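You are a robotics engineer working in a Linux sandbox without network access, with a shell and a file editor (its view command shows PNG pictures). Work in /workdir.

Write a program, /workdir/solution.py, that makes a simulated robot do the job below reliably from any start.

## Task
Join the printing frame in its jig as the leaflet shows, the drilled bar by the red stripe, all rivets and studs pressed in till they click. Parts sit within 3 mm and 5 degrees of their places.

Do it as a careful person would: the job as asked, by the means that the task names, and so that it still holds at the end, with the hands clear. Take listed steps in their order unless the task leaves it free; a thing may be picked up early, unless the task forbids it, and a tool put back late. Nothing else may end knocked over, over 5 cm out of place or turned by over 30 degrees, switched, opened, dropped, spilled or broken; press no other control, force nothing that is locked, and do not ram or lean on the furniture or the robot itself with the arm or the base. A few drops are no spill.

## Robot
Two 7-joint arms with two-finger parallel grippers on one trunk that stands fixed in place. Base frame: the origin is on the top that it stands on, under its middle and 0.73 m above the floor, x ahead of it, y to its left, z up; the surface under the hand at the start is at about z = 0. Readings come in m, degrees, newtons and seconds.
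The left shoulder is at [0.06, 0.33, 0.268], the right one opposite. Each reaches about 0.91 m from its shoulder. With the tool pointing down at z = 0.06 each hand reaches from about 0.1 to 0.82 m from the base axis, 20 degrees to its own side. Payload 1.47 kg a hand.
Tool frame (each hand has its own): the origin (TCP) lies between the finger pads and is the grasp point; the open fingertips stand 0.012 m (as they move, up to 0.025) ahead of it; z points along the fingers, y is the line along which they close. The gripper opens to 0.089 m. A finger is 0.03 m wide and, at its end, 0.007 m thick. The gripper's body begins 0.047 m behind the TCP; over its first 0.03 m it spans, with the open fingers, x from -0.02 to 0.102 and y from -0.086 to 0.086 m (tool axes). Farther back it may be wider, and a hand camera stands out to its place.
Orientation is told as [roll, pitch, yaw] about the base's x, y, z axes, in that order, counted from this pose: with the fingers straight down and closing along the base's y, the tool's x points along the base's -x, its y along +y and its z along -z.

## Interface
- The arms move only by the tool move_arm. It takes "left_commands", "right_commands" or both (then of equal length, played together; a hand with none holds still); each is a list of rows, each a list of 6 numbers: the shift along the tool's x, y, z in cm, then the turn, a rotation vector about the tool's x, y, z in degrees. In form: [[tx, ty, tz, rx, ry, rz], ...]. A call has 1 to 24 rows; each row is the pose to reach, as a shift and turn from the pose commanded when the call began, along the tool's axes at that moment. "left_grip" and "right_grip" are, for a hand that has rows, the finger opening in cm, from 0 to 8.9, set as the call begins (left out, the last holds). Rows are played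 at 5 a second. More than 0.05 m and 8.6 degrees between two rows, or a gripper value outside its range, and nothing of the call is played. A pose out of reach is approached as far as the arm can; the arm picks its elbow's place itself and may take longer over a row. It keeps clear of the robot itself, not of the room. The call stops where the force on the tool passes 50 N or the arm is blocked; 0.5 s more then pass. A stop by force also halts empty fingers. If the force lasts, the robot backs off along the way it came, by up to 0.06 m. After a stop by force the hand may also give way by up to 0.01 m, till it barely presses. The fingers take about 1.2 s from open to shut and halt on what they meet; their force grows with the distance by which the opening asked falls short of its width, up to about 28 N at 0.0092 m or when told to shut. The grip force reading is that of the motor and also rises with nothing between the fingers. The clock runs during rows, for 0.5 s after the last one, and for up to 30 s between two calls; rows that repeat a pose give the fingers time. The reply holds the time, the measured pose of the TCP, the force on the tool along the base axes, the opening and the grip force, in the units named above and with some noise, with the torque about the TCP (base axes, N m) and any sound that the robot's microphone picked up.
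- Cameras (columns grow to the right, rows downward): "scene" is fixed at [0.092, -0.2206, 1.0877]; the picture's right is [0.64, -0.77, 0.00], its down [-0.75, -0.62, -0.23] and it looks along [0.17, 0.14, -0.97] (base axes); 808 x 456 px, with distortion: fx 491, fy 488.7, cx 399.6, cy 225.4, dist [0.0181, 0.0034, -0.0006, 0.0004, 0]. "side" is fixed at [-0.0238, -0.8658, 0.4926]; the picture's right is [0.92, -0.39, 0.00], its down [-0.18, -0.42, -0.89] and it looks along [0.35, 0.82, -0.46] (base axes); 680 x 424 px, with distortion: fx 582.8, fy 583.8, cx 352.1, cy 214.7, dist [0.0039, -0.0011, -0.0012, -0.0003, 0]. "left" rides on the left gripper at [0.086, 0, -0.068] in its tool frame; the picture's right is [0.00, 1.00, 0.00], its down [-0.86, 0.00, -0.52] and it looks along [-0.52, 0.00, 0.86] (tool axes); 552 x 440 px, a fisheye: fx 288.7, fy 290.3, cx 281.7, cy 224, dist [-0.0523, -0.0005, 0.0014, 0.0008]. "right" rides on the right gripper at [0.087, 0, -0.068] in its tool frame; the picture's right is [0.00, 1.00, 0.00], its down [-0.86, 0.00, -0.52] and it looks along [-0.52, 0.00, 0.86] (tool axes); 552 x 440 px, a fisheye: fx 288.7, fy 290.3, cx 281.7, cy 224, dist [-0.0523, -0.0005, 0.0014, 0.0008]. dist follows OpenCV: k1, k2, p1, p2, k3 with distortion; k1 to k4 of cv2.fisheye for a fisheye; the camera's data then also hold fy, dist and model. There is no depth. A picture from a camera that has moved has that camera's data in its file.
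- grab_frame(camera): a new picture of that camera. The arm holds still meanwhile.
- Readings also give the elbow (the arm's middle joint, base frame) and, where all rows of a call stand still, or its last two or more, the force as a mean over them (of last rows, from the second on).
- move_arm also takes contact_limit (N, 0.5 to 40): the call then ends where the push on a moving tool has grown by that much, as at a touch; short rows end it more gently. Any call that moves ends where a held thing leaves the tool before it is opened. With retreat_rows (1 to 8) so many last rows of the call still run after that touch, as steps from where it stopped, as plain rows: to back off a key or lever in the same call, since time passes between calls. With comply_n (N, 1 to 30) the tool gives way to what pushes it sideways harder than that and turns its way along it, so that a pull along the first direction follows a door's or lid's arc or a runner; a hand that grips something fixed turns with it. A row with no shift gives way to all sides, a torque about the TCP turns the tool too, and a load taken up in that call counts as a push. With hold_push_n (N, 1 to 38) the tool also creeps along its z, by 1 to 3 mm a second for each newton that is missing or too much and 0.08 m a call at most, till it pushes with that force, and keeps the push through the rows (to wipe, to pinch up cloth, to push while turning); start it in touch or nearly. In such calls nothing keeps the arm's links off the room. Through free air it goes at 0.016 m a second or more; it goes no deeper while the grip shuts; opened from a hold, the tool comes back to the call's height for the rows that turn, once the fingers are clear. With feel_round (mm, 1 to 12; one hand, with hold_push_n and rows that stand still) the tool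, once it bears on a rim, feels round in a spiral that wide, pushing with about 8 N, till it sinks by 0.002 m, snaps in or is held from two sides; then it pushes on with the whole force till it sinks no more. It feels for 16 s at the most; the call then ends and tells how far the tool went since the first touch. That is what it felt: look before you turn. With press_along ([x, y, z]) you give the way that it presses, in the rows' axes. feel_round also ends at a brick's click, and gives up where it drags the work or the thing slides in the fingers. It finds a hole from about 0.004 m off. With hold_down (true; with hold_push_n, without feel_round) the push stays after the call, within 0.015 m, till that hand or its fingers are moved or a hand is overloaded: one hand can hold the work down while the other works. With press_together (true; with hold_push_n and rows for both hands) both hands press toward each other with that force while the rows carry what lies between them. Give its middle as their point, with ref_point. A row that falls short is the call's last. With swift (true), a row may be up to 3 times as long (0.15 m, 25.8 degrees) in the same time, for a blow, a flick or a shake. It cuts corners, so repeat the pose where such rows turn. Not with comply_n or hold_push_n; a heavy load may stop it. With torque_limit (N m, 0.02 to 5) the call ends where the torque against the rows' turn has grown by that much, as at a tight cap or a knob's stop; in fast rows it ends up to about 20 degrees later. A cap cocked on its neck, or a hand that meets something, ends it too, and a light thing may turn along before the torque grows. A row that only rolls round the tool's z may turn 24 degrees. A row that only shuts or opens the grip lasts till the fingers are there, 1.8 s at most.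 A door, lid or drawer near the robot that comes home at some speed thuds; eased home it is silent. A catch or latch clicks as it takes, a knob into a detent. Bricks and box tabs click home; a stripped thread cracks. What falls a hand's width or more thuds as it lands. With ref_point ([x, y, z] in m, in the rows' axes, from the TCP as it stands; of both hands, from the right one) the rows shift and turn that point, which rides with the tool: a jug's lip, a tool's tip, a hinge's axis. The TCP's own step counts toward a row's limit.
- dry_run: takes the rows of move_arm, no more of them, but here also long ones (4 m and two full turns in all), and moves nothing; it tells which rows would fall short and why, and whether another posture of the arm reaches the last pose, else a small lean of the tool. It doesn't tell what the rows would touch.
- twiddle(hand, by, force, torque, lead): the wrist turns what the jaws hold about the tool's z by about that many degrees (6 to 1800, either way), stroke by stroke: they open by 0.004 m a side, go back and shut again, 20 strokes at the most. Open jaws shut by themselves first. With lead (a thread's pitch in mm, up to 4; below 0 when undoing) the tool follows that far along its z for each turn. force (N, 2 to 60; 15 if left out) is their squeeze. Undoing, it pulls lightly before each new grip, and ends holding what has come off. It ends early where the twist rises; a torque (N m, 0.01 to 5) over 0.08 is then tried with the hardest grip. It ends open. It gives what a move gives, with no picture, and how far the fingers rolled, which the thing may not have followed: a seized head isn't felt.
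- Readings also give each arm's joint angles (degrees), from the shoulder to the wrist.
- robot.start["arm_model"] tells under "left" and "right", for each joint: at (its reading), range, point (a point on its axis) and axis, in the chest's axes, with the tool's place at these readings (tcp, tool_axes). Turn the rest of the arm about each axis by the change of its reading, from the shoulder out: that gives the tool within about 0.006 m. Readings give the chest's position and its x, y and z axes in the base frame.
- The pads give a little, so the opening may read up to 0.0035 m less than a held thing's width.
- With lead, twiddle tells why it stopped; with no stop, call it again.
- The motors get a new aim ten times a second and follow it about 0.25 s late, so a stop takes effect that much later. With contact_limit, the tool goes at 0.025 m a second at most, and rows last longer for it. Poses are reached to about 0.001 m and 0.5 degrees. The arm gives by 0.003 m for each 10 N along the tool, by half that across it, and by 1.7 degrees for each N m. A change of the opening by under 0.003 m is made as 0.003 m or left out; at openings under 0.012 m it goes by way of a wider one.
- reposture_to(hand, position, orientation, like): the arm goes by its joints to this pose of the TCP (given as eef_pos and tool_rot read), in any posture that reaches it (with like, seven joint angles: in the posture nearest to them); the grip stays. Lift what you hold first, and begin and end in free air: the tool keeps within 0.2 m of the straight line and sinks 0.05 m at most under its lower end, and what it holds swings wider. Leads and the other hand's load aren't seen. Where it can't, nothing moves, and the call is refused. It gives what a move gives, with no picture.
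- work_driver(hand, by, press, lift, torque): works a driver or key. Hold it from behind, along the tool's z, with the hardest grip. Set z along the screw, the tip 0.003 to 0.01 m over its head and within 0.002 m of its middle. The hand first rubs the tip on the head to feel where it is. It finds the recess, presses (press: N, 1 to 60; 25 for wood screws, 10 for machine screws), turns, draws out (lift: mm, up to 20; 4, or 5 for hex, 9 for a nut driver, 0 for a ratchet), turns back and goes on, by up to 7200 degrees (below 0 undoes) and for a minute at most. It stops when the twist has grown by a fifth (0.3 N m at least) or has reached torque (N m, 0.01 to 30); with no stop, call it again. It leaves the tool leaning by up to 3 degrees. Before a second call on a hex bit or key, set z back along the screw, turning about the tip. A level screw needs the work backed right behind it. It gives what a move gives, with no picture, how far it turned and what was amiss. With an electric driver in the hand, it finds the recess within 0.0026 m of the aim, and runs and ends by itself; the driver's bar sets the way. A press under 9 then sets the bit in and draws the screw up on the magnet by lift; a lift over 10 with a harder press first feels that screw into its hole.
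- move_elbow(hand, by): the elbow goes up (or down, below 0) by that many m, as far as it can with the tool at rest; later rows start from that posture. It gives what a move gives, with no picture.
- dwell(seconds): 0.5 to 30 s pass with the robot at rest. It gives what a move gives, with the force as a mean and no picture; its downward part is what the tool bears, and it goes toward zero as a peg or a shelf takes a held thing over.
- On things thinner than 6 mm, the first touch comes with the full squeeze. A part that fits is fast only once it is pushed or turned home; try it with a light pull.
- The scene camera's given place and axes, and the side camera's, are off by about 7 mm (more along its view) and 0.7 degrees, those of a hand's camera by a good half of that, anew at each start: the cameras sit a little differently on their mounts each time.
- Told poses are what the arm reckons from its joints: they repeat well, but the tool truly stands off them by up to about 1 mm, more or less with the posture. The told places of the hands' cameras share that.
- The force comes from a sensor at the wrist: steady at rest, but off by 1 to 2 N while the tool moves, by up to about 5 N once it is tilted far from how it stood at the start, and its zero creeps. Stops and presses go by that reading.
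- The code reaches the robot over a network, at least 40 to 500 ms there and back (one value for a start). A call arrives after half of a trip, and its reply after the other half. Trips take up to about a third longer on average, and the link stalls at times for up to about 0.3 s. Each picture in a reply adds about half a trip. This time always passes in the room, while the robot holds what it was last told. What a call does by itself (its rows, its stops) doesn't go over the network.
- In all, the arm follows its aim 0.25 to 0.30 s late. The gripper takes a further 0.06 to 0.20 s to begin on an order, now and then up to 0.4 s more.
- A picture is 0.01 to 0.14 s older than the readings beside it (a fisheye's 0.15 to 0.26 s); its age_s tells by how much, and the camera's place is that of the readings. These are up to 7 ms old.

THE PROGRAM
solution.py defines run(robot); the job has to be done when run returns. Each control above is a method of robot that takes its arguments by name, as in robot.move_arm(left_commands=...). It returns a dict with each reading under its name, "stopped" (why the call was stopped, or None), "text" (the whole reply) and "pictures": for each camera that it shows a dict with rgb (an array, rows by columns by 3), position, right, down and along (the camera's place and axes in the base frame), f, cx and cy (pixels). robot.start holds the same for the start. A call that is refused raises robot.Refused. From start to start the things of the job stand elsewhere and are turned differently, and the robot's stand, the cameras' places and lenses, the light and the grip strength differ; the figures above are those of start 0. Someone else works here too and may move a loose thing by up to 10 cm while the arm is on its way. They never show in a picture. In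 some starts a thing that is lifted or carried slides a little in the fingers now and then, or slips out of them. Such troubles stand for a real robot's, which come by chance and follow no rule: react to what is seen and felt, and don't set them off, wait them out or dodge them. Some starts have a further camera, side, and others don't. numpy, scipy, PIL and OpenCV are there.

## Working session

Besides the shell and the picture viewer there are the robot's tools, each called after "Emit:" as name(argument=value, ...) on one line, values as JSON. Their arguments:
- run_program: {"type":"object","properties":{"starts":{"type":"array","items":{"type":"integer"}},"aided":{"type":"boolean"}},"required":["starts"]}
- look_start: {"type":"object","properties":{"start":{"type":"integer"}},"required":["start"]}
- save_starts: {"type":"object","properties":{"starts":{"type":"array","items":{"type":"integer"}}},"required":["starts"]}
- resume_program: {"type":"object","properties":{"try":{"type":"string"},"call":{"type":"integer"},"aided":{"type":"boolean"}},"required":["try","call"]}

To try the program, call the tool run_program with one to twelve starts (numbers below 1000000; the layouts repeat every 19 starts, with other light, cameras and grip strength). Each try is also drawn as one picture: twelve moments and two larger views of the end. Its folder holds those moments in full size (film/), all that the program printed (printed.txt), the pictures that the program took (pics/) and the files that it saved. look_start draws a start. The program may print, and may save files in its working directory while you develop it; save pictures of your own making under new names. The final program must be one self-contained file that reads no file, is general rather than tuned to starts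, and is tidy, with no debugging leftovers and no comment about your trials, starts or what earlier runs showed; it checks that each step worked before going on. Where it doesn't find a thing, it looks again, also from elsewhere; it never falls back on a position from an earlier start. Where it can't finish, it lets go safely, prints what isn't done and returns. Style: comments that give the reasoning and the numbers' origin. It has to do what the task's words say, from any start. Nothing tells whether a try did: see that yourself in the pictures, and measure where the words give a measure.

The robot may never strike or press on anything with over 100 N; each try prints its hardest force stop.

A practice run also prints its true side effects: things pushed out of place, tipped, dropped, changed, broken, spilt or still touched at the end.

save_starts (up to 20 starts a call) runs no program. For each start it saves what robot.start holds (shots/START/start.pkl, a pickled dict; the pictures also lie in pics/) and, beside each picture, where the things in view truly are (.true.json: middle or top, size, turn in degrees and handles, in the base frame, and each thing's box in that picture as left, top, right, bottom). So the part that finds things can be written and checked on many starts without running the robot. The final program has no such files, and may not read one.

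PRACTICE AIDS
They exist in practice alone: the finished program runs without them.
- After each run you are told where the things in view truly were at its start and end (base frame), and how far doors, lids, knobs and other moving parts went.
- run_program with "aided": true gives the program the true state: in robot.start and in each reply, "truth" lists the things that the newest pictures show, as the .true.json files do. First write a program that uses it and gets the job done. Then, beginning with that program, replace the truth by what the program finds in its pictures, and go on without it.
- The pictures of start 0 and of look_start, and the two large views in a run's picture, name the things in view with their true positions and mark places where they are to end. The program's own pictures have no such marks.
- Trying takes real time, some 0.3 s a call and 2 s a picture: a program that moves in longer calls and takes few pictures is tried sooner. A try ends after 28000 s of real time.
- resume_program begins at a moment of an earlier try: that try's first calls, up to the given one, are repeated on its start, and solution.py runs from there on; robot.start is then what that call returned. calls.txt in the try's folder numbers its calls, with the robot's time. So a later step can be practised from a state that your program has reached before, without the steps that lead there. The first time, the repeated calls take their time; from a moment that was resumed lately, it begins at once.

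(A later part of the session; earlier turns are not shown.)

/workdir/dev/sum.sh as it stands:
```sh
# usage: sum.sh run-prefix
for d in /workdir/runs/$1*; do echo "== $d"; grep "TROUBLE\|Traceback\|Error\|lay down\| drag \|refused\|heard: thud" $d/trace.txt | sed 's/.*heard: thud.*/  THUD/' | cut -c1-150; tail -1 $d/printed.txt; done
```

Emit:
run_program(starts=[84,90,91,92,93,94,95,96,97,98,99,100])

```text
start 84: the program ran to its end; ended at 1026 s after 520 calls; force stops 0; side effects: none; picture: runs/022_start84/film.png
truly, at the start (base frame, m): frame jig middle [0.358, -0.061, 0.015], turned -90.0 degrees; short bar middle [0.326, 0.361, 0.021], turned -1.0 degrees; drilled long bar middle [0.325, 0.303, 0.021], turned -1.0 degrees; short bar middle [0.325, 0.245, 0.021], turned -1.0 degrees; plain long bar middle [0.324, 0.187, 0.021], turned -1.0 degrees; black push rivet middle [0.293, -0.331, 0.028], turned -90.0 degrees; black push rivet middle [0.331, -0.454, 0.007], turned -101.0 degrees; black push rivet middle [0.349, -0.268, 0.007], turned -178.0 degrees; black push rivet middle [0.376, -0.456, 0.016], turned -73.0 degrees; red register stud middle [0.423, -0.331, 0.036], turned -90.0 degrees; red register stud middle [0.423, -0.391, 0.036], turned -90.0 degrees; rivet board middle [0.358, -0.361, 0.017], turned -90.0 degrees; frame leaflet middle [0.615, -0.081, 0.133], turned -96.0 degrees; timber board middle [0.328, 0.274, 0.009], turned -91.0 degrees
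truly, at the end (base frame, m): frame jig middle [0.358, -0.061, 0.015], turned -90.0 degrees; short bar middle [0.359, 0.057, 0.024], turned 180.0 degrees; drilled long bar middle [0.451, -0.061, 0.024], turned 90.0 degrees; short bar middle [0.359, -0.177, 0.024], turned -180.0 degrees; plain long bar middle [0.267, -0.06, 0.024], turned 90.0 degrees; black push rivet middle [0.451, -0.178, 0.031], turned -81.0 degrees; black push rivet middle [0.267, -0.177, 0.031], turned -79.0 degrees; black push rivet middle [0.267, 0.057, 0.031], turned 47.0 degrees; black push rivet middle [0.451, 0.056, 0.031], turned -61.0 degrees; red register stud middle [0.451, -0.011, 0.039], turned -158.0 degrees; red register stud middle [0.451, -0.111, 0.039], turned -51.0 degrees; rivet board middle [0.358, -0.361, 0.017], turned -90.0 degrees; timber board middle [0.328, 0.274, 0.009], turned -91.0 degrees
fourth rivet: the rivet has slipped out of the fingers
The frame is joined.

start 90: the program ran to its end; ended at 1085 s after 506 calls; force stops 1, the hardest at 50 N; side effects: none; picture: runs/022_start90/film.png
truly, at the start (base frame, m): frame jig middle [0.318, -0.082, 0.015], turned 92.0 degrees; short bar middle [0.352, 0.303, 0.021], turned -4.0 degrees; drilled long bar middle [0.348, 0.245, 0.021], turned -4.0 degrees; short bar middle [0.345, 0.187, 0.021], turned -4.0 degrees; plain long bar middle [0.341, 0.13, 0.021], turned -4.0 degrees; black push rivet middle [0.333, -0.309, 0.028], turned -89.0 degrees; black push rivet middle [0.324, -0.414, 0.011], turned -87.0 degrees; black push rivet middle [0.378, -0.245, 0.007], turned -135.0 degrees; black push rivet middle [0.343, -0.478, 0.007], turned -92.0 degrees; red register stud middle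 [0.463, -0.307, 0.036], turned -89.0 degrees; red register stud middle [0.464, -0.367, 0.036], turned -89.0 degrees; frame leaflet middle [0.646, -0.033, 0.133], turned -96.0 degrees; timber board middle [0.349, 0.216, 0.009], turned -94.0 degrees; rivet board middle [0.399, -0.338, 0.017], turned -89.0 degrees
truly, at the end (base frame, m): frame jig middle [0.318, -0.082, 0.015], turned 92.0 degrees; short bar middle [0.322, -0.198, 0.024], turned -178.0 degrees; drilled long bar middle [0.226, -0.084, 0.024], turned 92.0 degrees; short bar middle [0.314, 0.036, 0.024], turned 2.0 degrees; plain long bar middle [0.411, -0.078, 0.024], turned 92.0 degrees; black push rivet middle [0.222, 0.033, 0.031], turned -37.0 degrees; black push rivet middle [0.23, -0.201, 0.031], turned 3.0 degrees; black push rivet middle [0.407, 0.039, 0.031], turned -14.0 degrees; black push rivet middle [0.414, -0.195, 0.031], turned -15.0 degrees; red register stud middle [0.228, -0.134, 0.039], turned -179.0 degrees; red register stud middle [0.224, -0.034, 0.039], turned 122.0 degrees; rivet board middle [0.399, -0.338, 0.017], turned -89.0 degrees; timber board middle [0.349, 0.216, 0.009], turned -94.0 degrees
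fourth rivet: the right arm was stopped: stopped (right hand): the force on the tool passed its limit at 50 N (the readings are from after the stop); the commanded pose is now the measured one
The frame is joined.

start 91: the program ran to its end; ended at 859 s after 500 calls; force stops 0; side effects: none; picture: runs/022_start91/film.png
truly, at the start (base frame, m): frame jig middle [0.281, -0.032, 0.015], turned -108.0 degrees; short bar middle [0.241, 0.417, 0.02], turned 161.0 degrees; drilled long bar middle [0.305, 0.322, 0.021], turned -1.0 degrees; short bar middle [0.338, 0.264, 0.021], turned -2.0 degrees; plain long bar middle [0.302, 0.206, 0.021], turned -1.0 degrees; black push rivet middle [0.305, -0.297, 0.012], turned 84.0 degrees; black push rivet middle [0.316, -0.402, 0.028], turned -81.0 degrees; black push rivet middle [0.389, -0.294, 0.016], turned -17.0 degrees; black push rivet middle [0.358, -0.434, 0.015], turned -50.0 degrees; red register stud middle [0.435, -0.322, 0.036], turned -81.0 degrees; red register stud middle [0.444, -0.381, 0.036], turned -81.0 degrees; frame leaflet middle [0.579, 0.024, 0.133], turned -92.0 degrees; rivet board middle [0.375, -0.362, 0.017], turned -81.0 degrees; timber board middle [0.307, 0.293, 0.009], turned -91.0 degrees
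truly, at the end (base frame, m): frame jig middle [0.281, -0.032, 0.015], turned -108.0 degrees; short bar middle [0.318, 0.079, 0.024], turned 162.0 degrees; drilled long bar middle [0.369, -0.06, 0.024], turned 72.0 degrees; short bar middle [0.246, -0.143, 0.024], turned 162.0 degrees; plain long bar middle [0.195, -0.003, 0.024], turned 72.0 degrees; black push rivet middle [0.405, 0.051, 0.031], turned 178.0 degrees; black push rivet middle [0.333, -0.172, 0.031], turned -68.0 degrees; black push rivet middle [0.159, -0.115, 0.031], turned -2.0 degrees; black push rivet middle [0.231, 0.108, 0.031], turned -32.0 degrees; red register stud middle [0.385, -0.013, 0.039], turned -108.0 degrees; red register stud middle [0.354, -0.108, 0.039], turned -48.0 degrees; rivet board middle [0.375, -0.362, 0.017], turned -81.0 degrees; timber board middle [0.307, 0.293, 0.009], turned -91.0 degrees
plain long bar: the plain bar isn't where it was
The frame is joined.

start 92: the program ran to its end; ended at 1145 s after 623 calls; force stops 0; side effects: none; picture: runs/022_start92/film.png
truly, at the start (base frame, m): frame jig middle [0.308, -0.011, 0.015], turned -90.0 degrees; short bar middle [0.357, 0.413, 0.021], turned -32.0 degrees; drilled long bar middle [0.294, 0.341, 0.021], turned -11.0 degrees; short bar middle [0.283, 0.284, 0.021], turned -11.0 degrees; plain long bar middle [0.272, 0.227, 0.021], turned -11.0 degrees; black push rivet middle [0.322, -0.284, 0.016], turned 1.0 degrees; black push rivet middle [0.285, -0.43, 0.007], turned 22.0 degrees; black push rivet middle [0.339, -0.207, 0.007], turned -89.0 degrees; black push rivet middle [0.354, -0.386, 0.028], turned -104.0 degrees; red register stud middle [0.432, -0.344, 0.036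], turned -104.0 degrees; red register stud middle [0.417, -0.402, 0.036], turned -104.0 degrees; rivet board middle [0.361, -0.357, 0.017], turned -104.0 degrees; frame leaflet middle [0.583, -0.016, 0.133], turned -85.0 degrees; timber board middle [0.291, 0.312, 0.009], turned -101.0 degrees
truly, at the end (base frame, m): frame jig middle [0.308, -0.011, 0.015], turned -90.0 degrees; short bar middle [0.309, -0.128, 0.024], turned 180.0 degrees; drilled long bar middle [0.401, -0.011, 0.024], turned 90.0 degrees; short bar middle [0.309, 0.107, 0.024], turned 180.0 degrees; plain long bar middle [0.217, -0.01, 0.024], turned 90.0 degrees; black push rivet middle [0.217, -0.127, 0.031], turned 1.0 degrees; black push rivet middle [0.401, 0.106, 0.031], turned 164.0 degrees; black push rivet middle [0.217, 0.107, 0.031], turned -19.0 degrees; black push rivet middle [0.401, -0.128, 0.031], turned -134.0 degrees; red register stud middle [0.401, 0.039, 0.039], turned -15.0 degrees; red register stud middle [0.401, -0.061, 0.039], turned 109.0 degrees; rivet board middle [0.361, -0.357, 0.017], turned -104.0 degrees; timber board middle [0.291, 0.312, 0.009], turned -101.0 degrees
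first short bar: the fingers missed the short bar
first short bar: the short bar has slipped out of the fingers
first short bar: the short bar has slipped out of the fingers
The frame is joined.

start 93: the program ran to its end; ended at 849 s after 482 calls; force stops 0; side effects: none; picture: runs/022_start93/film.png
truly, at the start (base frame, m): frame jig middle [0.308, -0.011, 0.015], turned -90.0 degrees; short bar middle [0.277, 0.418, 0.021], turned -4.0 degrees; drilled long bar middle [0.288, 0.337, 0.021], turned -13.0 degrees; short bar middle [0.275, 0.281, 0.021], turned -13.0 degrees; plain long bar middle [0.263, 0.224, 0.021], turned -13.0 degrees; black push rivet middle [0.313, -0.314, 0.028], turned -118.0 degrees; black push rivet middle [0.26, -0.405, 0.011], turned -124.0 degrees; black push rivet middle [0.272, -0.208, 0.007], turned 72.0 degrees; black push rivet middle [0.354, -0.436, 0.016], turned 175.0 degrees; red register stud middle [0.428, -0.375, 0.036], turned -118.0 degrees; red register stud middle [0.4, -0.428, 0.036], turned -118.0 degrees; frame leaflet middle [0.59, 0.021, 0.133], turned -84.0 degrees; rivet board middle [0.357, -0.371, 0.017], turned -118.0 degrees
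truly, at the end (base frame, m): frame jig middle [0.308, -0.011, 0.015], turned -90.0 degrees; short bar middle [0.309, 0.107, 0.024], turned 0.0 degrees; drilled long bar middle [0.401, -0.01, 0.024], turned 90.0 degrees; short bar middle [0.309, -0.128, 0.024], turned 0.0 degrees; plain long bar middle [0.217, -0.01, 0.024], turned 90.0 degrees; black push rivet middle [0.401, -0.127, 0.031], turned -107.0 degrees; black push rivet middle [0.401, 0.107, 0.031], turned -63.0 degrees; black push rivet middle [0.217, 0.107, 0.031], turned -34.0 degrees; black push rivet middle [0.217, -0.127, 0.031], turned 16.0 degrees; red register stud middle [0.401, 0.04, 0.039], turned -48.0 degrees; red register stud middle [0.401, -0.06, 0.039], turned -87.0 degrees; rivet board middle [0.357, -0.371, 0.017], turned -118.0 degrees; timber board middle [0.285, 0.308, 0.009], turned -103.0 degrees
The frame is joined.

start 94: the program ran to its end; ended at 850 s after 474 calls; force stops 0; side effects: none; picture: runs/022_start94/film.png
truly, at the start (base frame, m): frame jig middle [0.308, -0.011, 0.015], turned -90.0 degrees; short bar middle [0.315, 0.413, 0.019], turned -149.0 degrees; drilled long bar middle [0.291, 0.311, 0.021], turned 5.0 degrees; short bar middle [0.296, 0.254, 0.021], turned 5.0 degrees; plain long bar middle [0.302, 0.196, 0.021], turned 5.0 degrees; black push rivet middle [0.258, -0.199, 0.007], turned -44.0 degrees; black push rivet middle [0.233, -0.381, 0.016], turned 138.0 degrees; black push rivet middle [0.286, -0.203, 0.007], turned -134.0 degrees; black push rivet middle [0.279, -0.386, 0.016], turned -39.0 degrees; red register stud middle [0.355, -0.294, 0.036], turned -92.0 degrees; red register stud middle [0.353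, -0.354, 0.036], turned -92.0 degrees; rivet board middle [0.289, -0.322, 0.017], turned -92.0 degrees; frame leaflet middle [0.588, 0.029, 0.133], turned -82.0 degrees; timber board middle [0.297, 0.283, 0.009], turned -85.0 degrees
truly, at the end (base frame, m): frame jig middle [0.308, -0.011, 0.015], turned -90.0 degrees; short bar middle [0.309, 0.107, 0.024], turned 180.0 degrees; drilled long bar middle [0.401, -0.01, 0.024], turned 90.0 degrees; short bar middle [0.308, -0.128, 0.024], turned 180.0 degrees; plain long bar middle [0.217, -0.011, 0.024], turned 90.0 degrees; black push rivet middle [0.217, 0.106, 0.031], turned -4.0 degrees; black push rivet middle [0.217, -0.128, 0.031], turned 10.0 degrees; black push rivet middle [0.401, -0.127, 0.031], turned 124.0 degrees; black push rivet middle [0.401, 0.107, 0.031], turned -70.0 degrees; red register stud middle [0.401, 0.04, 0.039], turned -2.0 degrees; red register stud middle [0.401, -0.06, 0.039], turned 37.0 degrees; rivet board middle [0.289, -0.322, 0.017], turned -92.0 degrees; timber board middle [0.297, 0.283, 0.009], turned -85.0 degrees
The frame is joined.

start 95: the program ran to its end; ended at 911 s after 496 calls; force stops 0; side effects: none; picture: runs/022_start95/film.png
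truly, at the start (base frame, m): frame jig middle [0.308, -0.011, 0.015], turned -90.0 degrees; short bar middle [0.356, 0.383, 0.021], turned 176.0 degrees; drilled long bar middle [0.31, 0.322, 0.021], turned -2.0 degrees; short bar middle [0.307, 0.264, 0.021], turned -2.0 degrees; plain long bar middle [0.305, 0.206, 0.021], turned -2.0 degrees; black push rivet middle [0.296, -0.227, 0.007], turned 63.0 degrees; black push rivet middle [0.271, -0.378, 0.028], turned -90.0 degrees; black push rivet middle [0.297, -0.196, 0.007], turned 35.0 degrees; black push rivet middle [0.373, -0.432, 0.008], turned -67.0 degrees; red register stud middle [0.401, -0.318, 0.036], turned -90.0 degrees; red register stud middle [0.401, -0.378, 0.036], turned -90.0 degrees; frame leaflet middle [0.578, 0.023, 0.133], turned -91.0 degrees; rivet board middle [0.336, -0.348, 0.017], turned -90.0 degrees; timber board middle [0.312, 0.293, 0.009], turned -92.0 degrees
truly, at the end (base frame, m): frame jig middle [0.308, -0.011, 0.015], turned -90.0 degrees; short bar middle [0.309, 0.107, 0.024], turned 0.0 degrees; drilled long bar middle [0.401, -0.01, 0.024], turned 90.0 degrees; short bar middle [0.309, -0.128, 0.024], turned 180.0 degrees; plain long bar middle [0.217, -0.01, 0.024], turned -90.0 degrees; black push rivet middle [0.217, 0.107, 0.031], turned 102.0 degrees; black push rivet middle [0.401, -0.127, 0.031], turned 121.0 degrees; black push rivet middle [0.401, 0.107, 0.031], turned -137.0 degrees; black push rivet middle [0.217, -0.127, 0.031], turned -172.0 degrees; red register stud middle [0.401, 0.04, 0.039], turned -119.0 degrees; red register stud middle [0.401, -0.06, 0.039], turned -148.0 degrees; rivet board middle [0.336, -0.348, 0.017], turned -90.0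 degrees; timber board middle [0.312, 0.293, 0.009], turned -92.0 degrees
The frame is joined.

start 96: the program ran to its end; ended at 1211 s after 535 calls; force stops 0; side effects: none; picture: runs/022_start96/film.png
truly, at the start (base frame, m): frame jig middle [0.358, -0.061, 0.015], turned -90.0 degrees; short bar middle [0.319, 0.35, 0.021], turned 2.0 degrees; drilled long bar middle [0.297, 0.265, 0.021], turned 178.0 degrees; short bar middle [0.31, 0.211, 0.021], turned 6.0 degrees; plain long bar middle [0.316, 0.153, 0.021], turned 6.0 degrees; black push rivet middle [0.289, -0.249, 0.007], turned 169.0 degrees; black push rivet middle [0.356, -0.479, 0.016], turned 104.0 degrees; black push rivet middle [0.351, -0.25, 0.007], turned 177.0 degrees; black push rivet middle [0.405, -0.467, 0.028], turned -120.0 degrees; red register stud middle [0.491, -0.447, 0.036], turned -120.0 degrees; red register stud middle [0.461, -0.499, 0.036], turned -120.0 degrees; frame leaflet middle [0.635, -0.005, 0.133], turned -89.0 degrees; rivet board middle [0.419, -0.441, 0.017], turned -120.0 degrees; timber board middle [0.31, 0.24, 0.009], turned -84.0 degrees
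truly, at the end (base frame, m): frame jig middle [0.358, -0.061, 0.015], turned -90.0 degrees; short bar middle [0.359, -0.178, 0.024], turned 180.0 degrees; drilled long bar middle [0.451, -0.061, 0.024], turned -90.0 degrees; short bar middle [0.359, 0.056, 0.024], turned 0.0 degrees; plain long bar middle [0.267, -0.06, 0.024], turned -90.0 degrees; black push rivet middle [0.267, -0.177, 0.031], turned -32.0 degrees; black push rivet middle [0.267, 0.057, 0.031], turned -19.0 degrees; black push rivet middle [0.451, 0.056, 0.031], turned 128.0 degrees; black push rivet middle [0.451, -0.178, 0.031], turned 149.0 degrees; red register stud middle [0.451, -0.011, 0.039], turned 31.0 degrees; red register stud middle [0.451, -0.111, 0.039], turned -129.0 degrees; rivet board middle [0.419, -0.441, 0.017], turned -120.0 degrees; timber board middle [0.31, 0.24, 0.009], turned -84.0 degrees
plain long bar: the plain bar isn't where it was
plain long bar: the plain bar has slipped out of the fingers
The frame is joined.

start 97: the program ran to its end; ended at 919 s after 492 calls; force stops 0; side effects: none; picture: runs/022_start97/film.png
truly, at the start (base frame, m): frame jig middle [0.358, -0.061, 0.015], turned -90.0 degrees; short bar middle [0.344, 0.359, 0.018], turned 16.0 degrees; drilled long bar middle [0.304, 0.257, 0.021], turned 2.0 degrees; short bar middle [0.306, 0.199, 0.021], turned 2.0 degrees; plain long bar middle [0.308, 0.141, 0.021], turned 2.0 degrees; black push rivet middle [0.309, -0.253, 0.007], turned 25.0 degrees; black push rivet middle [0.357, -0.472, 0.016], turned -34.0 degrees; black push rivet middle [0.372, -0.239, 0.007], turned -50.0 degrees; black push rivet middle [0.404, -0.455, 0.028], turned -120.0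 degrees; red register stud middle [0.49, -0.435, 0.036], turned -120.0 degrees; red register stud middle [0.46, -0.487, 0.036], turned -120.0 degrees; rivet board middle [0.418, -0.429, 0.017], turned -120.0 degrees; frame leaflet middle [0.63, -0.075, 0.133], turned -99.0 degrees; timber board middle [0.308, 0.228, 0.009], turned -88.0 degrees
truly, at the end (base frame, m): frame jig middle [0.358, -0.061, 0.015], turned -90.0 degrees; short bar middle [0.359, 0.056, 0.024], turned 0.0 degrees; drilled long bar middle [0.451, -0.061, 0.024], turned 90.0 degrees; short bar middle [0.359, -0.178, 0.024], turned 180.0 degrees; plain long bar middle [0.267, -0.061, 0.024], turned 90.0 degrees; black push rivet middle [0.267, 0.056, 0.031], turned -136.0 degrees; black push rivet middle [0.267, -0.178, 0.031], turned 62.0 degrees; black push rivet middle [0.451, 0.056, 0.031], turned 125.0 degrees; black push rivet middle [0.451, -0.178, 0.031], turned 151.0 degrees; red register stud middle [0.451, -0.011, 0.039], turned -51.0 degrees; red register stud middle [0.451, -0.111, 0.039], turned -71.0 degrees; rivet board middle [0.418, -0.429, 0.017], turned -120.0 degrees; timber board middle [0.308, 0.228, 0.009], turned -88.0 degrees
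first short bar: the fingers missed the short bar
The frame is joined.

start 98: the program ran to its end; ended at 940 s after 444 calls; force stops 0; side effects: none; picture: runs/022_start98/film.png
truly, at the start (base frame, m): frame jig middle [0.315, -0.047, 0.015], turned -76.0 degrees; short bar middle [0.268, 0.407, 0.02], turned 16.0 degrees; drilled long bar middle [0.32, 0.319, 0.021], turned 5.0 degrees; short bar middle [0.325, 0.262, 0.021], turned 5.0 degrees; plain long bar middle [0.289, 0.19, 0.021], turned 10.0 degrees; black push rivet middle [0.244, -0.283, 0.028], turned -91.0 degrees; black push rivet middle [0.244, -0.415, 0.007], turned 64.0 degrees; black push rivet middle [0.309, -0.285, 0.028], turned -91.0 degrees; black push rivet middle [0.313, -0.429, 0.007], turned 74.0 degrees; red register stud middle [0.374, -0.286, 0.036], turned -91.0 degrees; red register stud middle [0.372, -0.346, 0.036], turned -91.0 degrees; frame leaflet middle [0.595, 0.0, 0.133], turned -92.0 degrees; rivet board middle [0.308, -0.315, 0.017], turned -91.0 degrees; timber board middle [0.325, 0.291, 0.009], turned -85.0 degrees
truly, at the end (base frame, m): frame jig middle [0.315, -0.047, 0.015], turned -76.0 degrees; short bar middle [0.287, 0.067, 0.024], turned -166.0 degrees; drilled long bar middle [0.405, -0.024, 0.024], turned 104.0 degrees; short bar middle [0.344, -0.16, 0.024], turned 14.0 degrees; plain long bar middle [0.227, -0.068, 0.024], turned -76.0 degrees; black push rivet middle [0.198, 0.045, 0.031], turned -107.0 degrees; black push rivet middle [0.376, 0.089, 0.031], turned -121.0 degrees; black push rivet middle [0.433, -0.138, 0.031], turned -68.0 degrees; black push rivet middle [0.255, -0.182, 0.031], turned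 43.0 degrees; red register stud middle [0.393, 0.024, 0.039], turned 27.0 degrees; red register stud middle [0.417, -0.073, 0.039], turned -8.0 degrees; rivet board middle [0.308, -0.315, 0.017], turned -91.0 degrees; timber board middle [0.325, 0.291, 0.009], turned -85.0 degrees
drilled long bar: the drilled bar isn't where it was
The frame is joined.

start 99: the program ran to its end; ended at 718 s after 415 calls; force stops 0; side effects: none; picture: runs/022_start99/film.png
truly, at the start (base frame, m): frame jig middle [0.358, -0.061, 0.015], turned -90.0 degrees; short bar middle [0.371, 0.353, 0.021], turned -24.0 degrees; drilled long bar middle [0.347, 0.3, 0.021], turned -24.0 degrees; short bar middle [0.324, 0.247, 0.021], turned -24.0 degrees; plain long bar middle [0.301, 0.194, 0.021], turned -24.0 degrees; black push rivet middle [0.296, -0.376, 0.028], turned -70.0 degrees; black push rivet middle [0.376, -0.536, 0.007], turned 50.0 degrees; black push rivet middle [0.311, -0.272, 0.007], turned -76.0 degrees; black push rivet middle [0.366, -0.449, 0.016], turned -167.0 degrees; red register stud middle [0.418, -0.332, 0.036], turned -70.0 degrees; red register stud middle [0.438, -0.388, 0.036], turned -70.0 degrees; rivet board middle [0.367, -0.382, 0.017], turned -70.0 degrees; frame leaflet middle [0.628, -0.041, 0.133], turned -90.0 degrees
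truly, at the end (base frame, m): frame jig middle [0.358, -0.061, 0.015], turned -90.0 degrees; short bar middle [0.359, 0.057, 0.024], turned 0.0 degrees; drilled long bar middle [0.451, -0.06, 0.024], turned 90.0 degrees; short bar middle [0.359, -0.177, 0.024], turned -180.0 degrees; plain long bar middle [0.267, -0.06, 0.024], turned 90.0 degrees; black push rivet middle [0.451, -0.177, 0.031], turned -62.0 degrees; black push rivet middle [0.451, 0.057, 0.031], turned 145.0 degrees; black push rivet middle [0.267, 0.057, 0.031], turned -178.0 degrees; black push rivet middle [0.267, -0.177, 0.031], turned -7.0 degrees; red register stud middle [0.451, -0.01, 0.039], turned -81.0 degrees; red register stud middle [0.451, -0.11, 0.039], turned -100.0 degrees; rivet board middle [0.367, -0.382, 0.017], turned -70.0 degrees; timber board middle [0.338, 0.272, 0.009], turned -114.0 degrees
The frame is joined.

start 100: the program ran to its end; ended at 953 s after 475 calls; force stops 0; side effects: none; picture: runs/022_start100/film.png
truly, at the start (base frame, m): frame jig middle [0.308, -0.011, 0.015], turned -90.0 degrees; short bar middle [0.311, 0.416, 0.019], turned 36.0 degrees; drilled long bar middle [0.282, 0.313, 0.021], turned 5.0 degrees; short bar middle [0.287, 0.255, 0.021], turned 5.0 degrees; plain long bar middle [0.292, 0.197, 0.021], turned 5.0 degrees; black push rivet middle [0.256, -0.246, 0.028], turned -84.0 degrees; black push rivet middle [0.266, -0.409, 0.007], turned 123.0 degrees; black push rivet middle [0.298, -0.168, 0.013], turned 119.0 degrees; black push rivet middle [0.302, -0.328, 0.016], turned 141.0 degrees; red register stud middle [0.385, -0.233, 0.036], turned -84.0 degrees; red register stud middle [0.391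, -0.292, 0.036], turned -84.0 degrees; rivet board middle [0.323, -0.269, 0.017], turned -84.0 degrees; frame leaflet middle [0.585, -0.051, 0.133], turned -90.0 degrees; timber board middle [0.287, 0.284, 0.009], turned -85.0 degrees
truly, at the end (base frame, m): frame jig middle [0.308, -0.011, 0.015], turned -90.0 degrees; short bar middle [0.309, 0.107, 0.024], turned 0.0 degrees; drilled long bar middle [0.401, -0.01, 0.024], turned 90.0 degrees; short bar middle [0.309, -0.128, 0.024], turned 0.0 degrees; plain long bar middle [0.217, -0.01, 0.024], turned 90.0 degrees; black push rivet middle [0.401, -0.127, 0.031], turned -175.0 degrees; black push rivet middle [0.217, 0.107, 0.031], turned -1.0 degrees; black push rivet middle [0.401, 0.107, 0.031], turned 83.0 degrees; black push rivet middle [0.217, -0.127, 0.031], turned -45.0 degrees; red register stud middle [0.401, 0.04, 0.039], turned 7.0 degrees; red register stud middle [0.401, -0.06, 0.039], turned -134.0 degrees; rivet board middle [0.323, -0.269, 0.017], turned -84.0 degrees; timber board middle [0.287, 0.284, 0.009], turned -85.0 degrees
The frame is joined.
```

```bash
cd /workdir; sh dev/sum.sh 022; grep -n "passed its limit" runs/022_start90/trace.txt | cut -c1-60; n=$(grep -n "passed its limit" runs/022_start90/trace.txt | head -1 | cut -d: -f1); sed -n "$((n-30)),$((n+25))p" runs/022_start90/trace.txt | cut -c1-250
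```

```text
== /workdir/runs/022_start100
  # 270 lay down [430.0, -420.0, 11.1] [ 0.5   0.87 -0.  ] fall 3.3 tool [-0.25 -0.43 -0.87]
  [refused reposture_to: it found no way there; nothing moved]
  # 338 lay down [370.0, -450.0, 8.6] [-0.98  0.   -0.21] fall 0.9 tool [-0.04  0.02 -1.  ]
The frame is joined.
== /workdir/runs/022_start84
  # 221 lay down [580.0, -390.0, 7.7] [ 0.98  0.   -0.21] fall 0.0 tool [ 0.31  0.   -0.95]
  # 293 lay down [580.0, -450.0, 18.2] [-0.42 -0.73  0.54] fall 6.9 tool [ 0.42  0.73 -0.54]
  # 369 lay down [580.0, -450.0, 7.7] [-0.49  0.85 -0.21] fall 0.0 tool [ 0.02  0.   -1.  ]
  # 370 TROUBLE the rivet has slipped out of the fingers
The frame is joined.
== /workdir/runs/022_start90
  # 273 lay down [340.0, -510.0, 11.2] [ 0.98  0.   -0.21] fall 3.6 tool [-0.21 -0.02 -0.98]
  [refused reposture_to: it found no way there; nothing moved]
  # 341 lay down [610.0, -300.0, 7.7] [ 0.49  0.85 -0.21] fall 0.0 tool [ 0.02  0.   -1.  ]
  # 344 TROUBLE the right arm was stopped: stopped (right hand): the force on the tool passed its limit at 50 N (the readings are from after the stop)
  # 356 lay down [610.0, -300.0, 7.7] [ 0.49  0.85 -0.21] fall 0.0 tool [ 0.02  0.   -1.  ]
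The frame is joined.
== /workdir/runs/022_start91
  # 75 TROUBLE the plain bar isn't where it was
  # 245 lay down [580.0, -360.0, 11.5] [ 0.49 -0.85 -0.21] fall 3.8 tool [-0.12  0.17 -0.98]
  [refused reposture_to: it found no way there; nothing moved]
  [refused reposture_to: it found no way there; nothing moved]
  [refused reposture_to: it found no way there; nothing moved]
  [refused reposture_to: it found no way there; nothing moved]
  # 357 lay down [580.0, -300.0, 7.6] [-0.49  0.85 -0.21] fall 0.0 tool [ 0.02  0.01 -1.  ]
The frame is joined.
== /workdir/runs/022_start92
  # 102 TROUBLE the fingers missed the short bar
  # 134 TROUBLE the short bar has slipped out of the fingers
  THUD
  # 165 TROUBLE the short bar has slipped out of the fingers
  # 197 lay down [261.6, -25.5, 29.3] [ 0.57  0.   -0.82] fall 0.0 tool [-0.82 -0.   -0.57]
  # 251 lay down [301.0, 316.7, 26.5] [ 0.82 -0.    0.57] fall 0.0 tool [-0.8  -0.21 -0.56]
  # 280 lay down [301.0, 316.7, 26.3] [ 0.57 -0.   -0.82] fall 0.0 tool [-0.82  0.   -0.57]
  # 485 lay down [580.0, -330.0, 7.7] [ 0.49  0.85 -0.21] fall 0.0 tool [-0.   -0.04 -1.  ]
The frame is joined.
== /workdir/runs/022_start93
  [refused reposture_to: it found no way there; nothing moved]
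  # 279 lay down [550.0, -450.0, 7.7] [ 0.49 -0.85 -0.21] fall 0.0 tool [ 0.03 -0.05 -1.  ]
  # 346 lay down [550.0, -450.0, 8.4] [-0.49  0.85 -0.21] fall 0.7 tool [ 0.03 -0.01 -1.  ]
The frame is joined.
== /workdir/runs/022_start94
  [refused reposture_to: it found no way there; nothing moved]
  # 263 lay down [340.0, -480.0, 8.5] [ 0.98 -0.   -0.21] fall 0.9 tool [-0.1   0.02 -0.99]
  [refused reposture_to: it found no way there; nothing moved]
  # 332 lay down [340.0, -480.0, 7.6] [ 0.49 -0.85 -0.21] fall 0.0 tool [ 0.01  0.02 -1.  ]
  [refused reposture_to: it found no way there; nothing moved]
  [refused reposture_to: it found no way there; nothing moved]
The frame is joined.
== /workdir/runs/022_start95
  # 221 lay down [550.0, -300.0, 7.6] [-0.98  0.   -0.21] fall 0.0 tool [-0.01 -0.02 -1.  ]
  [refused reposture_to: it found no way there; nothing moved]
  # 331 lay down [550.0, -450.0, 11.5] [-0.49 -0.85 -0.21] fall 3.9 tool [ 0.12  0.17 -0.98]
  # 356 lay down [580.0, -420.0, 7.7] [-0.49  0.85 -0.21] fall 0.0 tool [ 0.1  -0.18 -0.98]
The frame is joined.
== /workdir/runs/022_start96
  # 74 TROUBLE the plain bar isn't where it was
  # 105 TROUBLE the plain bar has slipped out of the fingers
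  # 135 lay down [311.1, -61.2, 29.3] [ 0.57  0.   -0.82] fall 0.0 tool [-0.82 -0.   -0.57]
  [refused reposture_to: it found no way there; nothing moved]
  # 312 lay down [550.0, -330.0, 7.7] [-0.49  0.85 -0.21] fall 0.0 tool [ 0.02  0.01 -1.  ]
  [refused reposture_to: it found no way there; nothing moved]
The frame is joined.
== /workdir/runs/022_start97
  # 101 TROUBLE the fingers missed the short bar
  [refused reposture_to: it found no way there; nothing moved]
  [refused reposture_to: it found no way there; nothing moved]
  [refused reposture_to: it found no way there; nothing moved]
  [refused reposture_to: it found no way there; nothing moved]
  [refused reposture_to: it found no way there; nothing moved]
  # 341 lay down [640.0, -450.0, 7.6] [-0.49  0.85 -0.21] fall 0.0 tool [-0.02 -0.   -1.  ]
The frame is joined.
== /workdir/runs/022_start98
  # 52 TROUBLE the drilled bar isn't where it was
  [refused reposture_to: it found no way there; nothing moved]
  [refused reposture_to: it found no way there; nothing moved]
The frame is joined.
== /workdir/runs/022_start99
  [refused reposture_to: it found no way there; nothing moved]
The frame is joined.
552:  [344 repo r t=749/741 p=[606.5, -294.9, 101.4] r=[0.8,
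553:  # 344 TROUBLE the right arm was stopped: stopped (righ
  # 331   pin [331.1, -214.5, 14.8] [-0.63  0.44 -0.64] [0.15 0.  ] [330.2, -210.5, 16.5] [-0.49  0.43 -0.75]
  # 331   pin [377.1, -212.5, 12.8] [-0.63  0.44 -0.64] [0.06 0.  ] [377.4, -213.3, 12.2] [-0.67  0.42 -0.61]
  # 331   pin [377.1, -212.5, 12.8] [-0.63  0.44 -0.64] [0.21 0.  ] [377.8, -217.1, 10.5] [-0.53  0.66 -0.53]
  # 331   pin [389.0, -238.5, 14.5] [ 0.54  0.45 -0.71] [0.15 0.16] [389.0, -238.9, 13.9] [ 0.66  0.35 -0.67]
  # 331   pin [389.0, -238.5, 14.5] [ 0.54  0.45 -0.71] [0.1  0.11] [389.2, -238.2, 16.4] [ 0.55  0.59 -0.6 ]
  # 331   pin [415.2, -231.8, 4.0] [0.98 0.18 0.01] [0.01 0.22] [415.3, -230.9, 5.3] [1.   0.04 0.  ]
  # 331   pin [415.2, -231.8, 4.0] [0.98 0.18 0.01] [0.17 0.43] [418.0, -225.9, 6.0] [ 1.    0.03 -0.08]
  # 331   pin [386.2, -237.2, 13.9] [ 0.39 -0.48  0.78] [0.06 0.25] [386.8, -236.6, 12.6] [ 0.36 -0.47  0.81]
  # 331   pin [386.2, -237.2, 13.9] [ 0.39 -0.48  0.78] [0.03 0.25] [385.0, -236.4, 12.8] [ 0.45 -0.46  0.76]
  # 331   pin [345.1, -214.5, 14.8] [-0.63  0.44 -0.64] [0.05 0.  ] [344.8, -214.7, 14.9] [-0.61  0.45 -0.65]
  # 331   pin [345.1, -214.5, 14.8] [-0.63  0.44 -0.64] [0.11 0.  ] [345.6, -210.8, 17.9] [-0.54  0.42 -0.73]
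  # 331   pin [378.2, -235.7, 11.3] [-0.81  0.21 -0.54] [0.05 0.29] [379.4, -235.2, 10.7] [-0.83  0.37 -0.41]
  # 331   pin [378.2, -235.7, 11.3] [-0.81  0.21 -0.54] [0.07 0.28] [379.1, -235.1, 10.2] [-0.82  0.45 -0.36]
  # 331 pin [373.3, -241.7, 7.7] -> [373.6, -242.4, 7.8] [ 0.82 -0.54 -0.22] [0.53 0.67]
  # 331 take rivet [-6.4, 3.0, 18.9] [ 0.57 -0.79  0.22] opening 41.2 tool [ 0.  0. -1.]
  [332 move r t=723/717 p=[369.8, -247.7, 104.1] r=[-0.1, -12.0, 59.9] F=[0.0, 0.4, 0.3] w=41.4/0 q=[3, -22, 10, 163, 24, 32, 113] {'right_grip': 4.12} ] err=[0.1, 0.1, -0.2, -0.0, -0.1, -0.1]
  [333 repo r t=725/719 p=[376.5, -248.8, 96.9] r=[0.0, 0.2, 93.0] F=[-0.4, 0.6, 0.1] w=41.4/0 q=[30, -15, -17, 156, -7, 39, 107] dq=1  ]
  [334 move r t=727/720 p=[376.3, -248.5, 66.8] r=[0.1, 0.2, 92.9] F=[0.1, -0.1, 0.2] w=41.4/0 q=[31, -9, -17, 158, -6, 32, 106] {'contact_limit': 8} ] err=[-0.6, 0.2, 0.0, -0.2, 0.1, 0.2]
  [335 dwel r t=728/721 p=[377.1, -248.9, 66.6] r=[0.0, 0.1, 92.9] F=[-0.3, 0.2, 0.4] w=41.4/0 q=[31, -9, -17, 157, -5, 32, 106] {'seconds': 0.5} ]
  [336 picture 65 right]
  # 336 below [-0.1 -0.  -0. ] [0.0, 0.0, -0.1] support 0.45
  [337 move r t=731/723 p=[376.8, -248.4, 55.1] r=[0.0, 0.1, 92.8] F=[0.1, 0.5, 0.3] w=41.4/0 q=[31, -7, -17, 158, -4, 29, 105] {'contact_limit': 8} ] err=[0.1, 0.3, 0.3, -0.1, -0.0, 0.2]
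  [338 move r t=736/726 p=[376.5, -248.9, 26.3] r=[0.1, 0.1, 92.9] F=[0.0, 0.3, 0.7] w=41.0/0 q=[32, 0, -17, 158, -1, 22, 102] {'contact_limit': 3} ] err=[-0.2, -0.2, -0.5, -0.1, 0.1, 0.3]
  [339 move r t=737/728 p=[376.9, -248.9, 26.7] r=[0.0, 0.1, 92.3] F=[0.2, 0.2, 0.7] w=30.0/27 q=[32, 0, -17, 158, -1, 22, 103] {'right_grip': 0} ] err=[0.2, -0.2, -0.1, -0.1, -0.0, -0.3]
  # 339 width 30.0 of 30.2
  [340 move r t=739/730 p=[376.6, -248.9, 51.9] r=[0.0, 0.1, 92.4] F=[-0.1, 0.0, 0.0] w=30.0/28 q=[31, -6, -17, 158, -4, 28, 105] {'contact_limit': 30} ] err=[-0.1, -0.2, 0.1, -0.1, -0.0, -0.2]
  [341 move r t=741/731 p=[376.3, -249.0, 96.7] r=[0.0, 0.1, 92.3] F=[-0.1, 0.2, -0.1] w=30.0/28 q=[29, -15, -16, 156, -6, 38, 107]  ] err=[-0.4, -0.3, -0.1, -0.1, -0.0, -0.3]
  # 341 lay down [610.0, -300.0, 7.7] [ 0.49  0.85 -0.21] fall 0.0 tool [ 0.02  0.   -1.  ]
  [342 repo r t=745/738 p=[620.4, -342.6, 238.7] r=[-14.3, 19.4, 139.4] F=[0.2, 1.7, 1.6] w=30.0/28 q=[22, 2, -23, 122, 0, 32, 37] dq=8  ]
  [343 repo r t=747/739 p=[476.4, -306.9, 215.6] r=[8.3, 8.0, 146.3] F=[0.1, 0.5, 0.2] w=30.0/28 q=[26, -10, -16, 130, -16, 61, 52] dq=0  ]
  [344 repo r t=749/741 p=[606.5, -294.9, 101.4] r=[0.8, 1.3, -176.4] F=[-0.4, 0.2, 0.0] w=30.0/28 q=[5, 22, -1, 110, 0, 46, 1] dq=4  stops so far: 1, the hardest at 50 N | stopped (right hand): the force on the tool passed its limit at 50 N (the rea
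  # 344 TROUBLE the right arm was stopped: stopped (right hand): the force on the tool passed its limit at 50 N (the readings are from after the stop); the commanded pose is now the measured one
  # 344 ===== fourth rivet 2 t=749
  [345 repo r t=753/745 p=[555.9, -259.9, 313.8] r=[-9.7, -8.8, 88.7] F=[0.3, 1.1, 0.8] w=30.0/28 q=[12, -4, -6, 111, 8, 63, 94] dq=0  stops so far: 1, the hardest at 50 N]
  [346 repo r t=754/746 p=[527.7, -156.9, 308.2] r=[-20.9, -3.9, 107.7] F=[0.5, 1.7, 1.2] w=30.0/28 q=[18, -12, 1, 123, 5, 47, 90] dq=4  stops so far: 1, the hardest at 50 N]
  [347 repo r t=756/748 p=[394.8, -128.4, 169.1] r=[16.7, 0.1, 101.2] F=[-0.4, -0.9, -0.3] w=30.0/28 q=[21, 2, 8, 124, 5, 71, 105] dq=1  stops so far: 1, the hardest at 50 N]
  [348 repo r t=758/750 p=[312.7, -97.8, 208.0] r=[0.0, 5.2, 71.0] F=[0.1, -0.1, 0.3] w=30.0/28 q=[31, -20, 12, 139, 2, 65, 150] dq=1  stops so far: 1, the hardest at 50 N]
  [349 dwel r t=759/752 p=[312.6, -97.7, 207.9] r=[0.0, 5.1, 71.0] F=[0.1, 0.0, 0.6] w=29.6/28 q=[31, -20, 12, 139, 2, 65, 150] {'seconds': 0.5} stops so far: 1, the hardest at 50 N]
  [350 picture 66 right]
  [351 repo r t=763/757 p=[334.5, -78.2, 207.8] r=[0.2, 5.1, -169.0] F=[0.0, 0.4, 0.5] w=29.6/28 q=[35, -21, 8, 142, 0, 54, 32] dq=1  stops so far: 1, the hardest at 50 N]
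  [352 dwel r t=765/758 p=[334.4, -78.2, 207.8] r=[0.2, 5.1, -169.1] F=[-0.2, 0.7, 0.4] w=29.6/28 q=[35, -21, 8, 142, 0, 54, 32] {'seconds': 0.5} stops so far: 1, the hardest at 50 N]
  [353 picture 67 right]
  [354 repo r t=769/763 p=[306.1, -69.5, 208.1] r=[0.2, 5.0, -49.2] F=[-0.5, -0.2, 0.4] w=29.6/28 q=[35, -21, 8, 141, 9, 60, -93] dq=0  stops so far: 1, the hardest at 50 N]
  [355 dwel r t=771/764 p=[306.3, -69.4, 208.0] r=[0.2, 5.0, -49.2] F=[-0.4, 0.0, 0.2] w=29.6/28 q=[35, -21, 8, 141, 9, 60, -93] {'seconds': 0.5} stops so far: 1, the hardest at 50 N]
  [356 picture 68 right]
  # 356 built drilled long bar [0.7, 0.5, 0.0, -0.0, -0.0, -179.9] support 0.83
  # 356 built plain long bar [-0.0, -0.3, -0.0, -0.0, -0.0, -179.9] support 0.85
  # 356 built first short bar [0.6, -0.7, 0.0, -0.0, -0.0, -0.0] support 0.74
  # 356 built second short bar [-0.2, -0.2, -0.0, 0.0, -0.0, 179.5] support 0.79
  # 356 built first rivet [0.7, 0.5, 0.7, -0.1, 0.4, 0.0] support 0.58
  # 356 built second rivet [-0.1, -0.5, -0.0, 0.2, -0.1, -0.0] support 0.73
  # 356 built third rivet [0.2, 0.4, -0.3, -0.3, 0.1, -0.0] support 0.63
  # 356 lay down [610.0, -300.0, 7.7] [ 0.49  0.85 -0.21] fall 0.0 tool [ 0.02  0.   -1.  ]
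  [357 repo r t=778/776 p=[666.9, -227.3, 465.6] r=[35.2, 27.1, -111.6] F=[0.3, 3.3, 2.4] w=29.6/28 q=[14, -2, -5, 100, 2, 39, -51] dq=9  stops so far: 1, the hardest at 50 N]
  [358 repo r t=780/778 p=[586.3, -269.8, 305.3] r=[-3.4, 15.9, -151.9] F=[0.2, 1.6, 0.3] w=29.6/28 q=[11, 0, -8, 109, 11, 59, -30] dq=1  stops so far: 1, the hardest at 50 N]
  [359 repo r t=783/781 p=[616.0, -296.0, 86.9] r=[-0.1, 1.1, -173.8] F=[-0.1, 0.4, 0.4] w=29.6/28 q=[4, 26, 0, 108, 0, 46, -3] dq=0  stops so far: 1, the hardest at 50 N]
```

```bash
cd /workdir && grep -n "leaflet" runs/022_start90/trace.txt; ls runs/022_start90/*.pkl | tr '\n' ' '; sed -n 1,20p runs/022_start90/printed.txt; grep -n "def pin_rests" -A32 src/ff_grips.py; grep -n "def bar_rests" -A32 src/ff_grips.py; sed -n "553,590p" runs/022_start90/trace.txt | grep -A9 "359 repo" | cut -c1-220
```

```text
36:  # 34 leaflet [ 97.187   0.441   0.    -80.5  ]
runs/022_start90/ck_0.pkl runs/022_start90/ck_121.pkl runs/022_start90/ck_148.pkl runs/022_start90/ck_211.pkl runs/022_start90/ck_254.pkl runs/022_start90/ck_281.pkl runs/022_start90/ck_322.pkl runs/022_start90/ck_344.pkl runs/022_start90/ck_364.pkl runs/022_start90/ck_414.pkl runs/022_start90/ck_454.pkl runs/022_start90/ck_494.pkl runs/022_start90/ck_73.pkl runs/022_start90/ck_98.pkl runs/022_start90/log.pkl fourth rivet: the right arm was stopped: stopped (right hand): the force on the tool passed its limit at 50 N (the readings are from after the stop); the commanded pose is now the measured one
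The frame is joined.
124:def pin_rests(load, scene, near, tried):
125-    """Tool poses that put a held pin on a free spot of the table, as (cost, floor, pose)."""
126-    # A pin rolls in a circle of 75 mm at most, and the table's edge may be as near as y = -0.6.
127-    spots = grid(((0.22, 0.67), (-0.51, 0.48)), 0.005, 0.03).reshape(-1, 3)
128-    room = room_around(spots[:, None], 0, [FIXTURES, *scene.things()], 0.09)
129-    costs = (0.09 - room) / 0.02 + step(spots[:, 1], -0.45, -0.51) + np.linalg.norm(spots - near, axis=1) / 0.15
130-    costs += 5 * (np.linalg.norm(spots - scene.timber, axis=1) < 0.24)  # that board is 230 x 280 mm
131-    # Within 0.27 m of its shoulder, an arm can't turn its hand every way.
132-    costs += 6 * step(np.linalg.norm(np.abs(spots[:, :2]) - SHOULDER, axis=1), 0.31, 0.24)
133-    costs += sum(np.linalg.norm(spots - place, axis=1) < 0.04 for place in tried)
134-    # A pin topples into the way in which it lies from any slope near to that.
135-    for k, yaw, rise in itertools.product(np.argsort(costs)[:20:4], range(0, 360, 60), (0, 12, 30, 45, -22, -44)):
136-        shank = rot(Z, yaw) @ rot(Y, DROOP[load.kind] - rise) @ X
137-        R = axes_from(shank, -Z) @ axes_from(-load.T[:3, 2], Z - 0.02 * X).T
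138-        if R[2, 2] < -0.5:
139-            yield costs[k] + abs(rise) / 10, 0, pose(spots[k] - R @ load.position, R)
140-
141-
142-def toppled(pin):
143-    """The pin as it comes to lie on the table."""
144-    shank = unit(-pin.T[:3, 2] * [1, 1, 0])
145-    pin = pin_at(pin.kind, pin.position, rot(np.cross(Z, shank), DROOP[pin.kind]) @ shank)
146-    return pin.at(shifted(pin.T, -pin.corners()[:, 2].min() * Z))
147-
148-
149-def pin_drags(pin, things):
150-    """Ways to draw a pin clear with the shut fingertips on its top, as (cost, tool pose, shift)."""
151-    corners, axis = pin.corners(), apply(pin.T, np.outer([HEAD_MIDDLE, -pin_size(pin)[1]], Z))
152-    spots = grid([(at - 0.08, at + 0.08) for at in pin.position[:2]], corners[:, 2].min() + 4 * MM).reshape(-1, 3)
153-    walls = spots[room_around(spots[:, None], 0, [FIXTURES, *things]) < 0]
154-
155-    def gain(way):
156-        passing = axis[:, None] + np.outer((0.2, 0.5, 1), way)
108:def bar_rests(load, scene):
109-    """Tool poses that put a held bar on the jig's plate or the timber board, as (cost, floor, pose).
110-
111-    The hand can roll by 55 degrees there. That is 12 degrees past the bar's balance, so a bar that
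112-    lay on its side or its back settles a quarter turn nearer to upright.
113-    """
114-    spots = [(np.hypot(x, y) / 60, scene.jig.T @ seat(x, y, PLATE, yaw))
115-             for x, y, yaw in itertools.product((0, 15, -15), (0, 25, -25, 47, -47), (0, 180))]
116-    spots += [(0.5 + abs(y) / 100, pose(scene.timber) @ seat(0, 0, TIMBER, yaw) @ seat(0, y, 0))
117-              for y, yaw in itertools.product((0, 30, -30, 60, -60), (0, 90, 180, 270))]
118-    for (cost, spot), roll in itertools.product(spots, (0, 35, -35, 125, -125)):
119-        T = spot @ pose(axes=rot(X, roll)) @ inv(load.T)
120-        if T[2, 2] < -0.5 and (roll == 0 or abs(T[2, 1]) > 0.8):
121-            yield cost, spot[2, 3], T
122-
123-
124-def pin_rests(load, scene, near, tried):
125-    """Tool poses that put a held pin on a free spot of the table, as (cost, floor, pose)."""
126-    # A pin rolls in a circle of 75 mm at most, and the table's edge may be as near as y = -0.6.
127-    spots = grid(((0.22, 0.67), (-0.51, 0.48)), 0.005, 0.03).reshape(-1, 3)
128-    room = room_around(spots[:, None], 0, [FIXTURES, *scene.things()], 0.09)
129-    costs = (0.09 - room) / 0.02 + step(spots[:, 1], -0.45, -0.51) + np.linalg.norm(spots - near, axis=1) / 0.15
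130-    costs += 5 * (np.linalg.norm(spots - scene.timber, axis=1) < 0.24)  # that board is 230 x 280 mm
131-    # Within 0.27 m of its shoulder, an arm can't turn its hand every way.
132-    costs += 6 * step(np.linalg.norm(np.abs(spots[:, :2]) - SHOULDER, axis=1), 0.31, 0.24)
133-    costs += sum(np.linalg.norm(spots - place, axis=1) < 0.04 for place in tried)
134-    # A pin topples into the way in which it lies from any slope near to that.
135-    for k, yaw, rise in itertools.product(np.argsort(costs)[:20:4], range(0, 360, 60), (0, 12, 30, 45, -22, -44)):
136-        shank = rot(Z, yaw) @ rot(Y, DROOP[load.kind] - rise) @ X
137-        R = axes_from(shank, -Z) @ axes_from(-load.T[:3, 2], Z - 0.02 * X).T
138-        if R[2, 2] < -0.5:
139-            yield costs[k] + abs(rise) / 10, 0, pose(spots[k] - R @ load.position, R)
140-
  [359 repo r t=783/781 p=[616.0, -296.0, 86.9] r=[-0.1, 1.1, -173.8] F=[-0.1, 0.4, 0.4] w=29.6/28 q=[4, 26, 0, 108, 0, 46, -3] dq=0  stops so far: 1, the hardest at 50 N]
  [360 move r t=786/783 p=[615.4, -296.1, 46.9] r=[-0.1, 1.1, -173.8] F=[-0.1, 0.4, 0.3] w=29.6/28 q=[4, 30, 0, 109, 0, 40, -3] {'contact_limit': 8} stops so far: 1, the hardest at 50 N] err=[-0.5, 0.3, 0.2, 0.1, 0.1, -0
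  [361 move r t=791/789 p=[616.1, -296.5, 26.5] r=[-0.1, 1.1, -173.9] F=[0.1, 0.3, 0.6] w=29.6/28 q=[4, 32, 0, 109, 0, 38, -3] {'contact_limit': 3} stops so far: 1, the hardest at 50 N | stopped in row 23 (right hand): t
  # 361 at -0.1936813030708126
  [362 move r t=792/790 p=[616.0, -296.5, 26.5] r=[-0.1, 1.1, -173.9] F=[-0.1, 0.5, 0.3] w=37.2/0 q=[4, 32, 0, 109, 0, 38, -3] {'right_grip': 3.76} stops so far: 1, the hardest at 50 N] err=[0.1, -0.1, 0.0, 0.1, 0.1, -0.
  [363 move r t=796/793 p=[615.6, -296.6, 46.1] r=[-0.1, 1.1, -173.8] F=[0.1, 0.7, 0.2] w=37.2/0 q=[4, 30, 0, 109, 0, 40, -3] {'contact_limit': 10} stops so far: 1, the hardest at 50 N] err=[0.1, -0.2, -0.4, 0.1, 0.1, -0
  [364 move r t=798/794 p=[615.0, -296.1, 96.1] r=[-0.1, 1.2, -173.8] F=[0.3, 0.5, 0.1] w=37.2/0 q=[4, 24, 0, 108, 0, 47, -3]  stops so far: 1, the hardest at 50 N] err=[-0.5, 0.3, -0.4, 0.1, -0.0, -0.0]
  # 364 ===== fourth rivet 3 t=798
  [365 repo r t=800/795 p=[586.6, -327.7, 227.3] r=[2.8, 6.1, 139.7] F=[0.1, 0.4, 0.4] w=37.2/0 q=[11, 9, -9, 107, -5, 62, 45] dq=2  stops so far: 1, the hardest at 50 N]
  [366 repo r t=802/797 p=[605.4, -305.5, 103.7] r=[0.1, -12.2, 51.9] F=[0.0, 1.3, 0.4] w=37.2/0 q=[-1, 19, 1, 117, 15, 38, 116] dq=1  stops so far: 1, the hardest at 50 N]
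```

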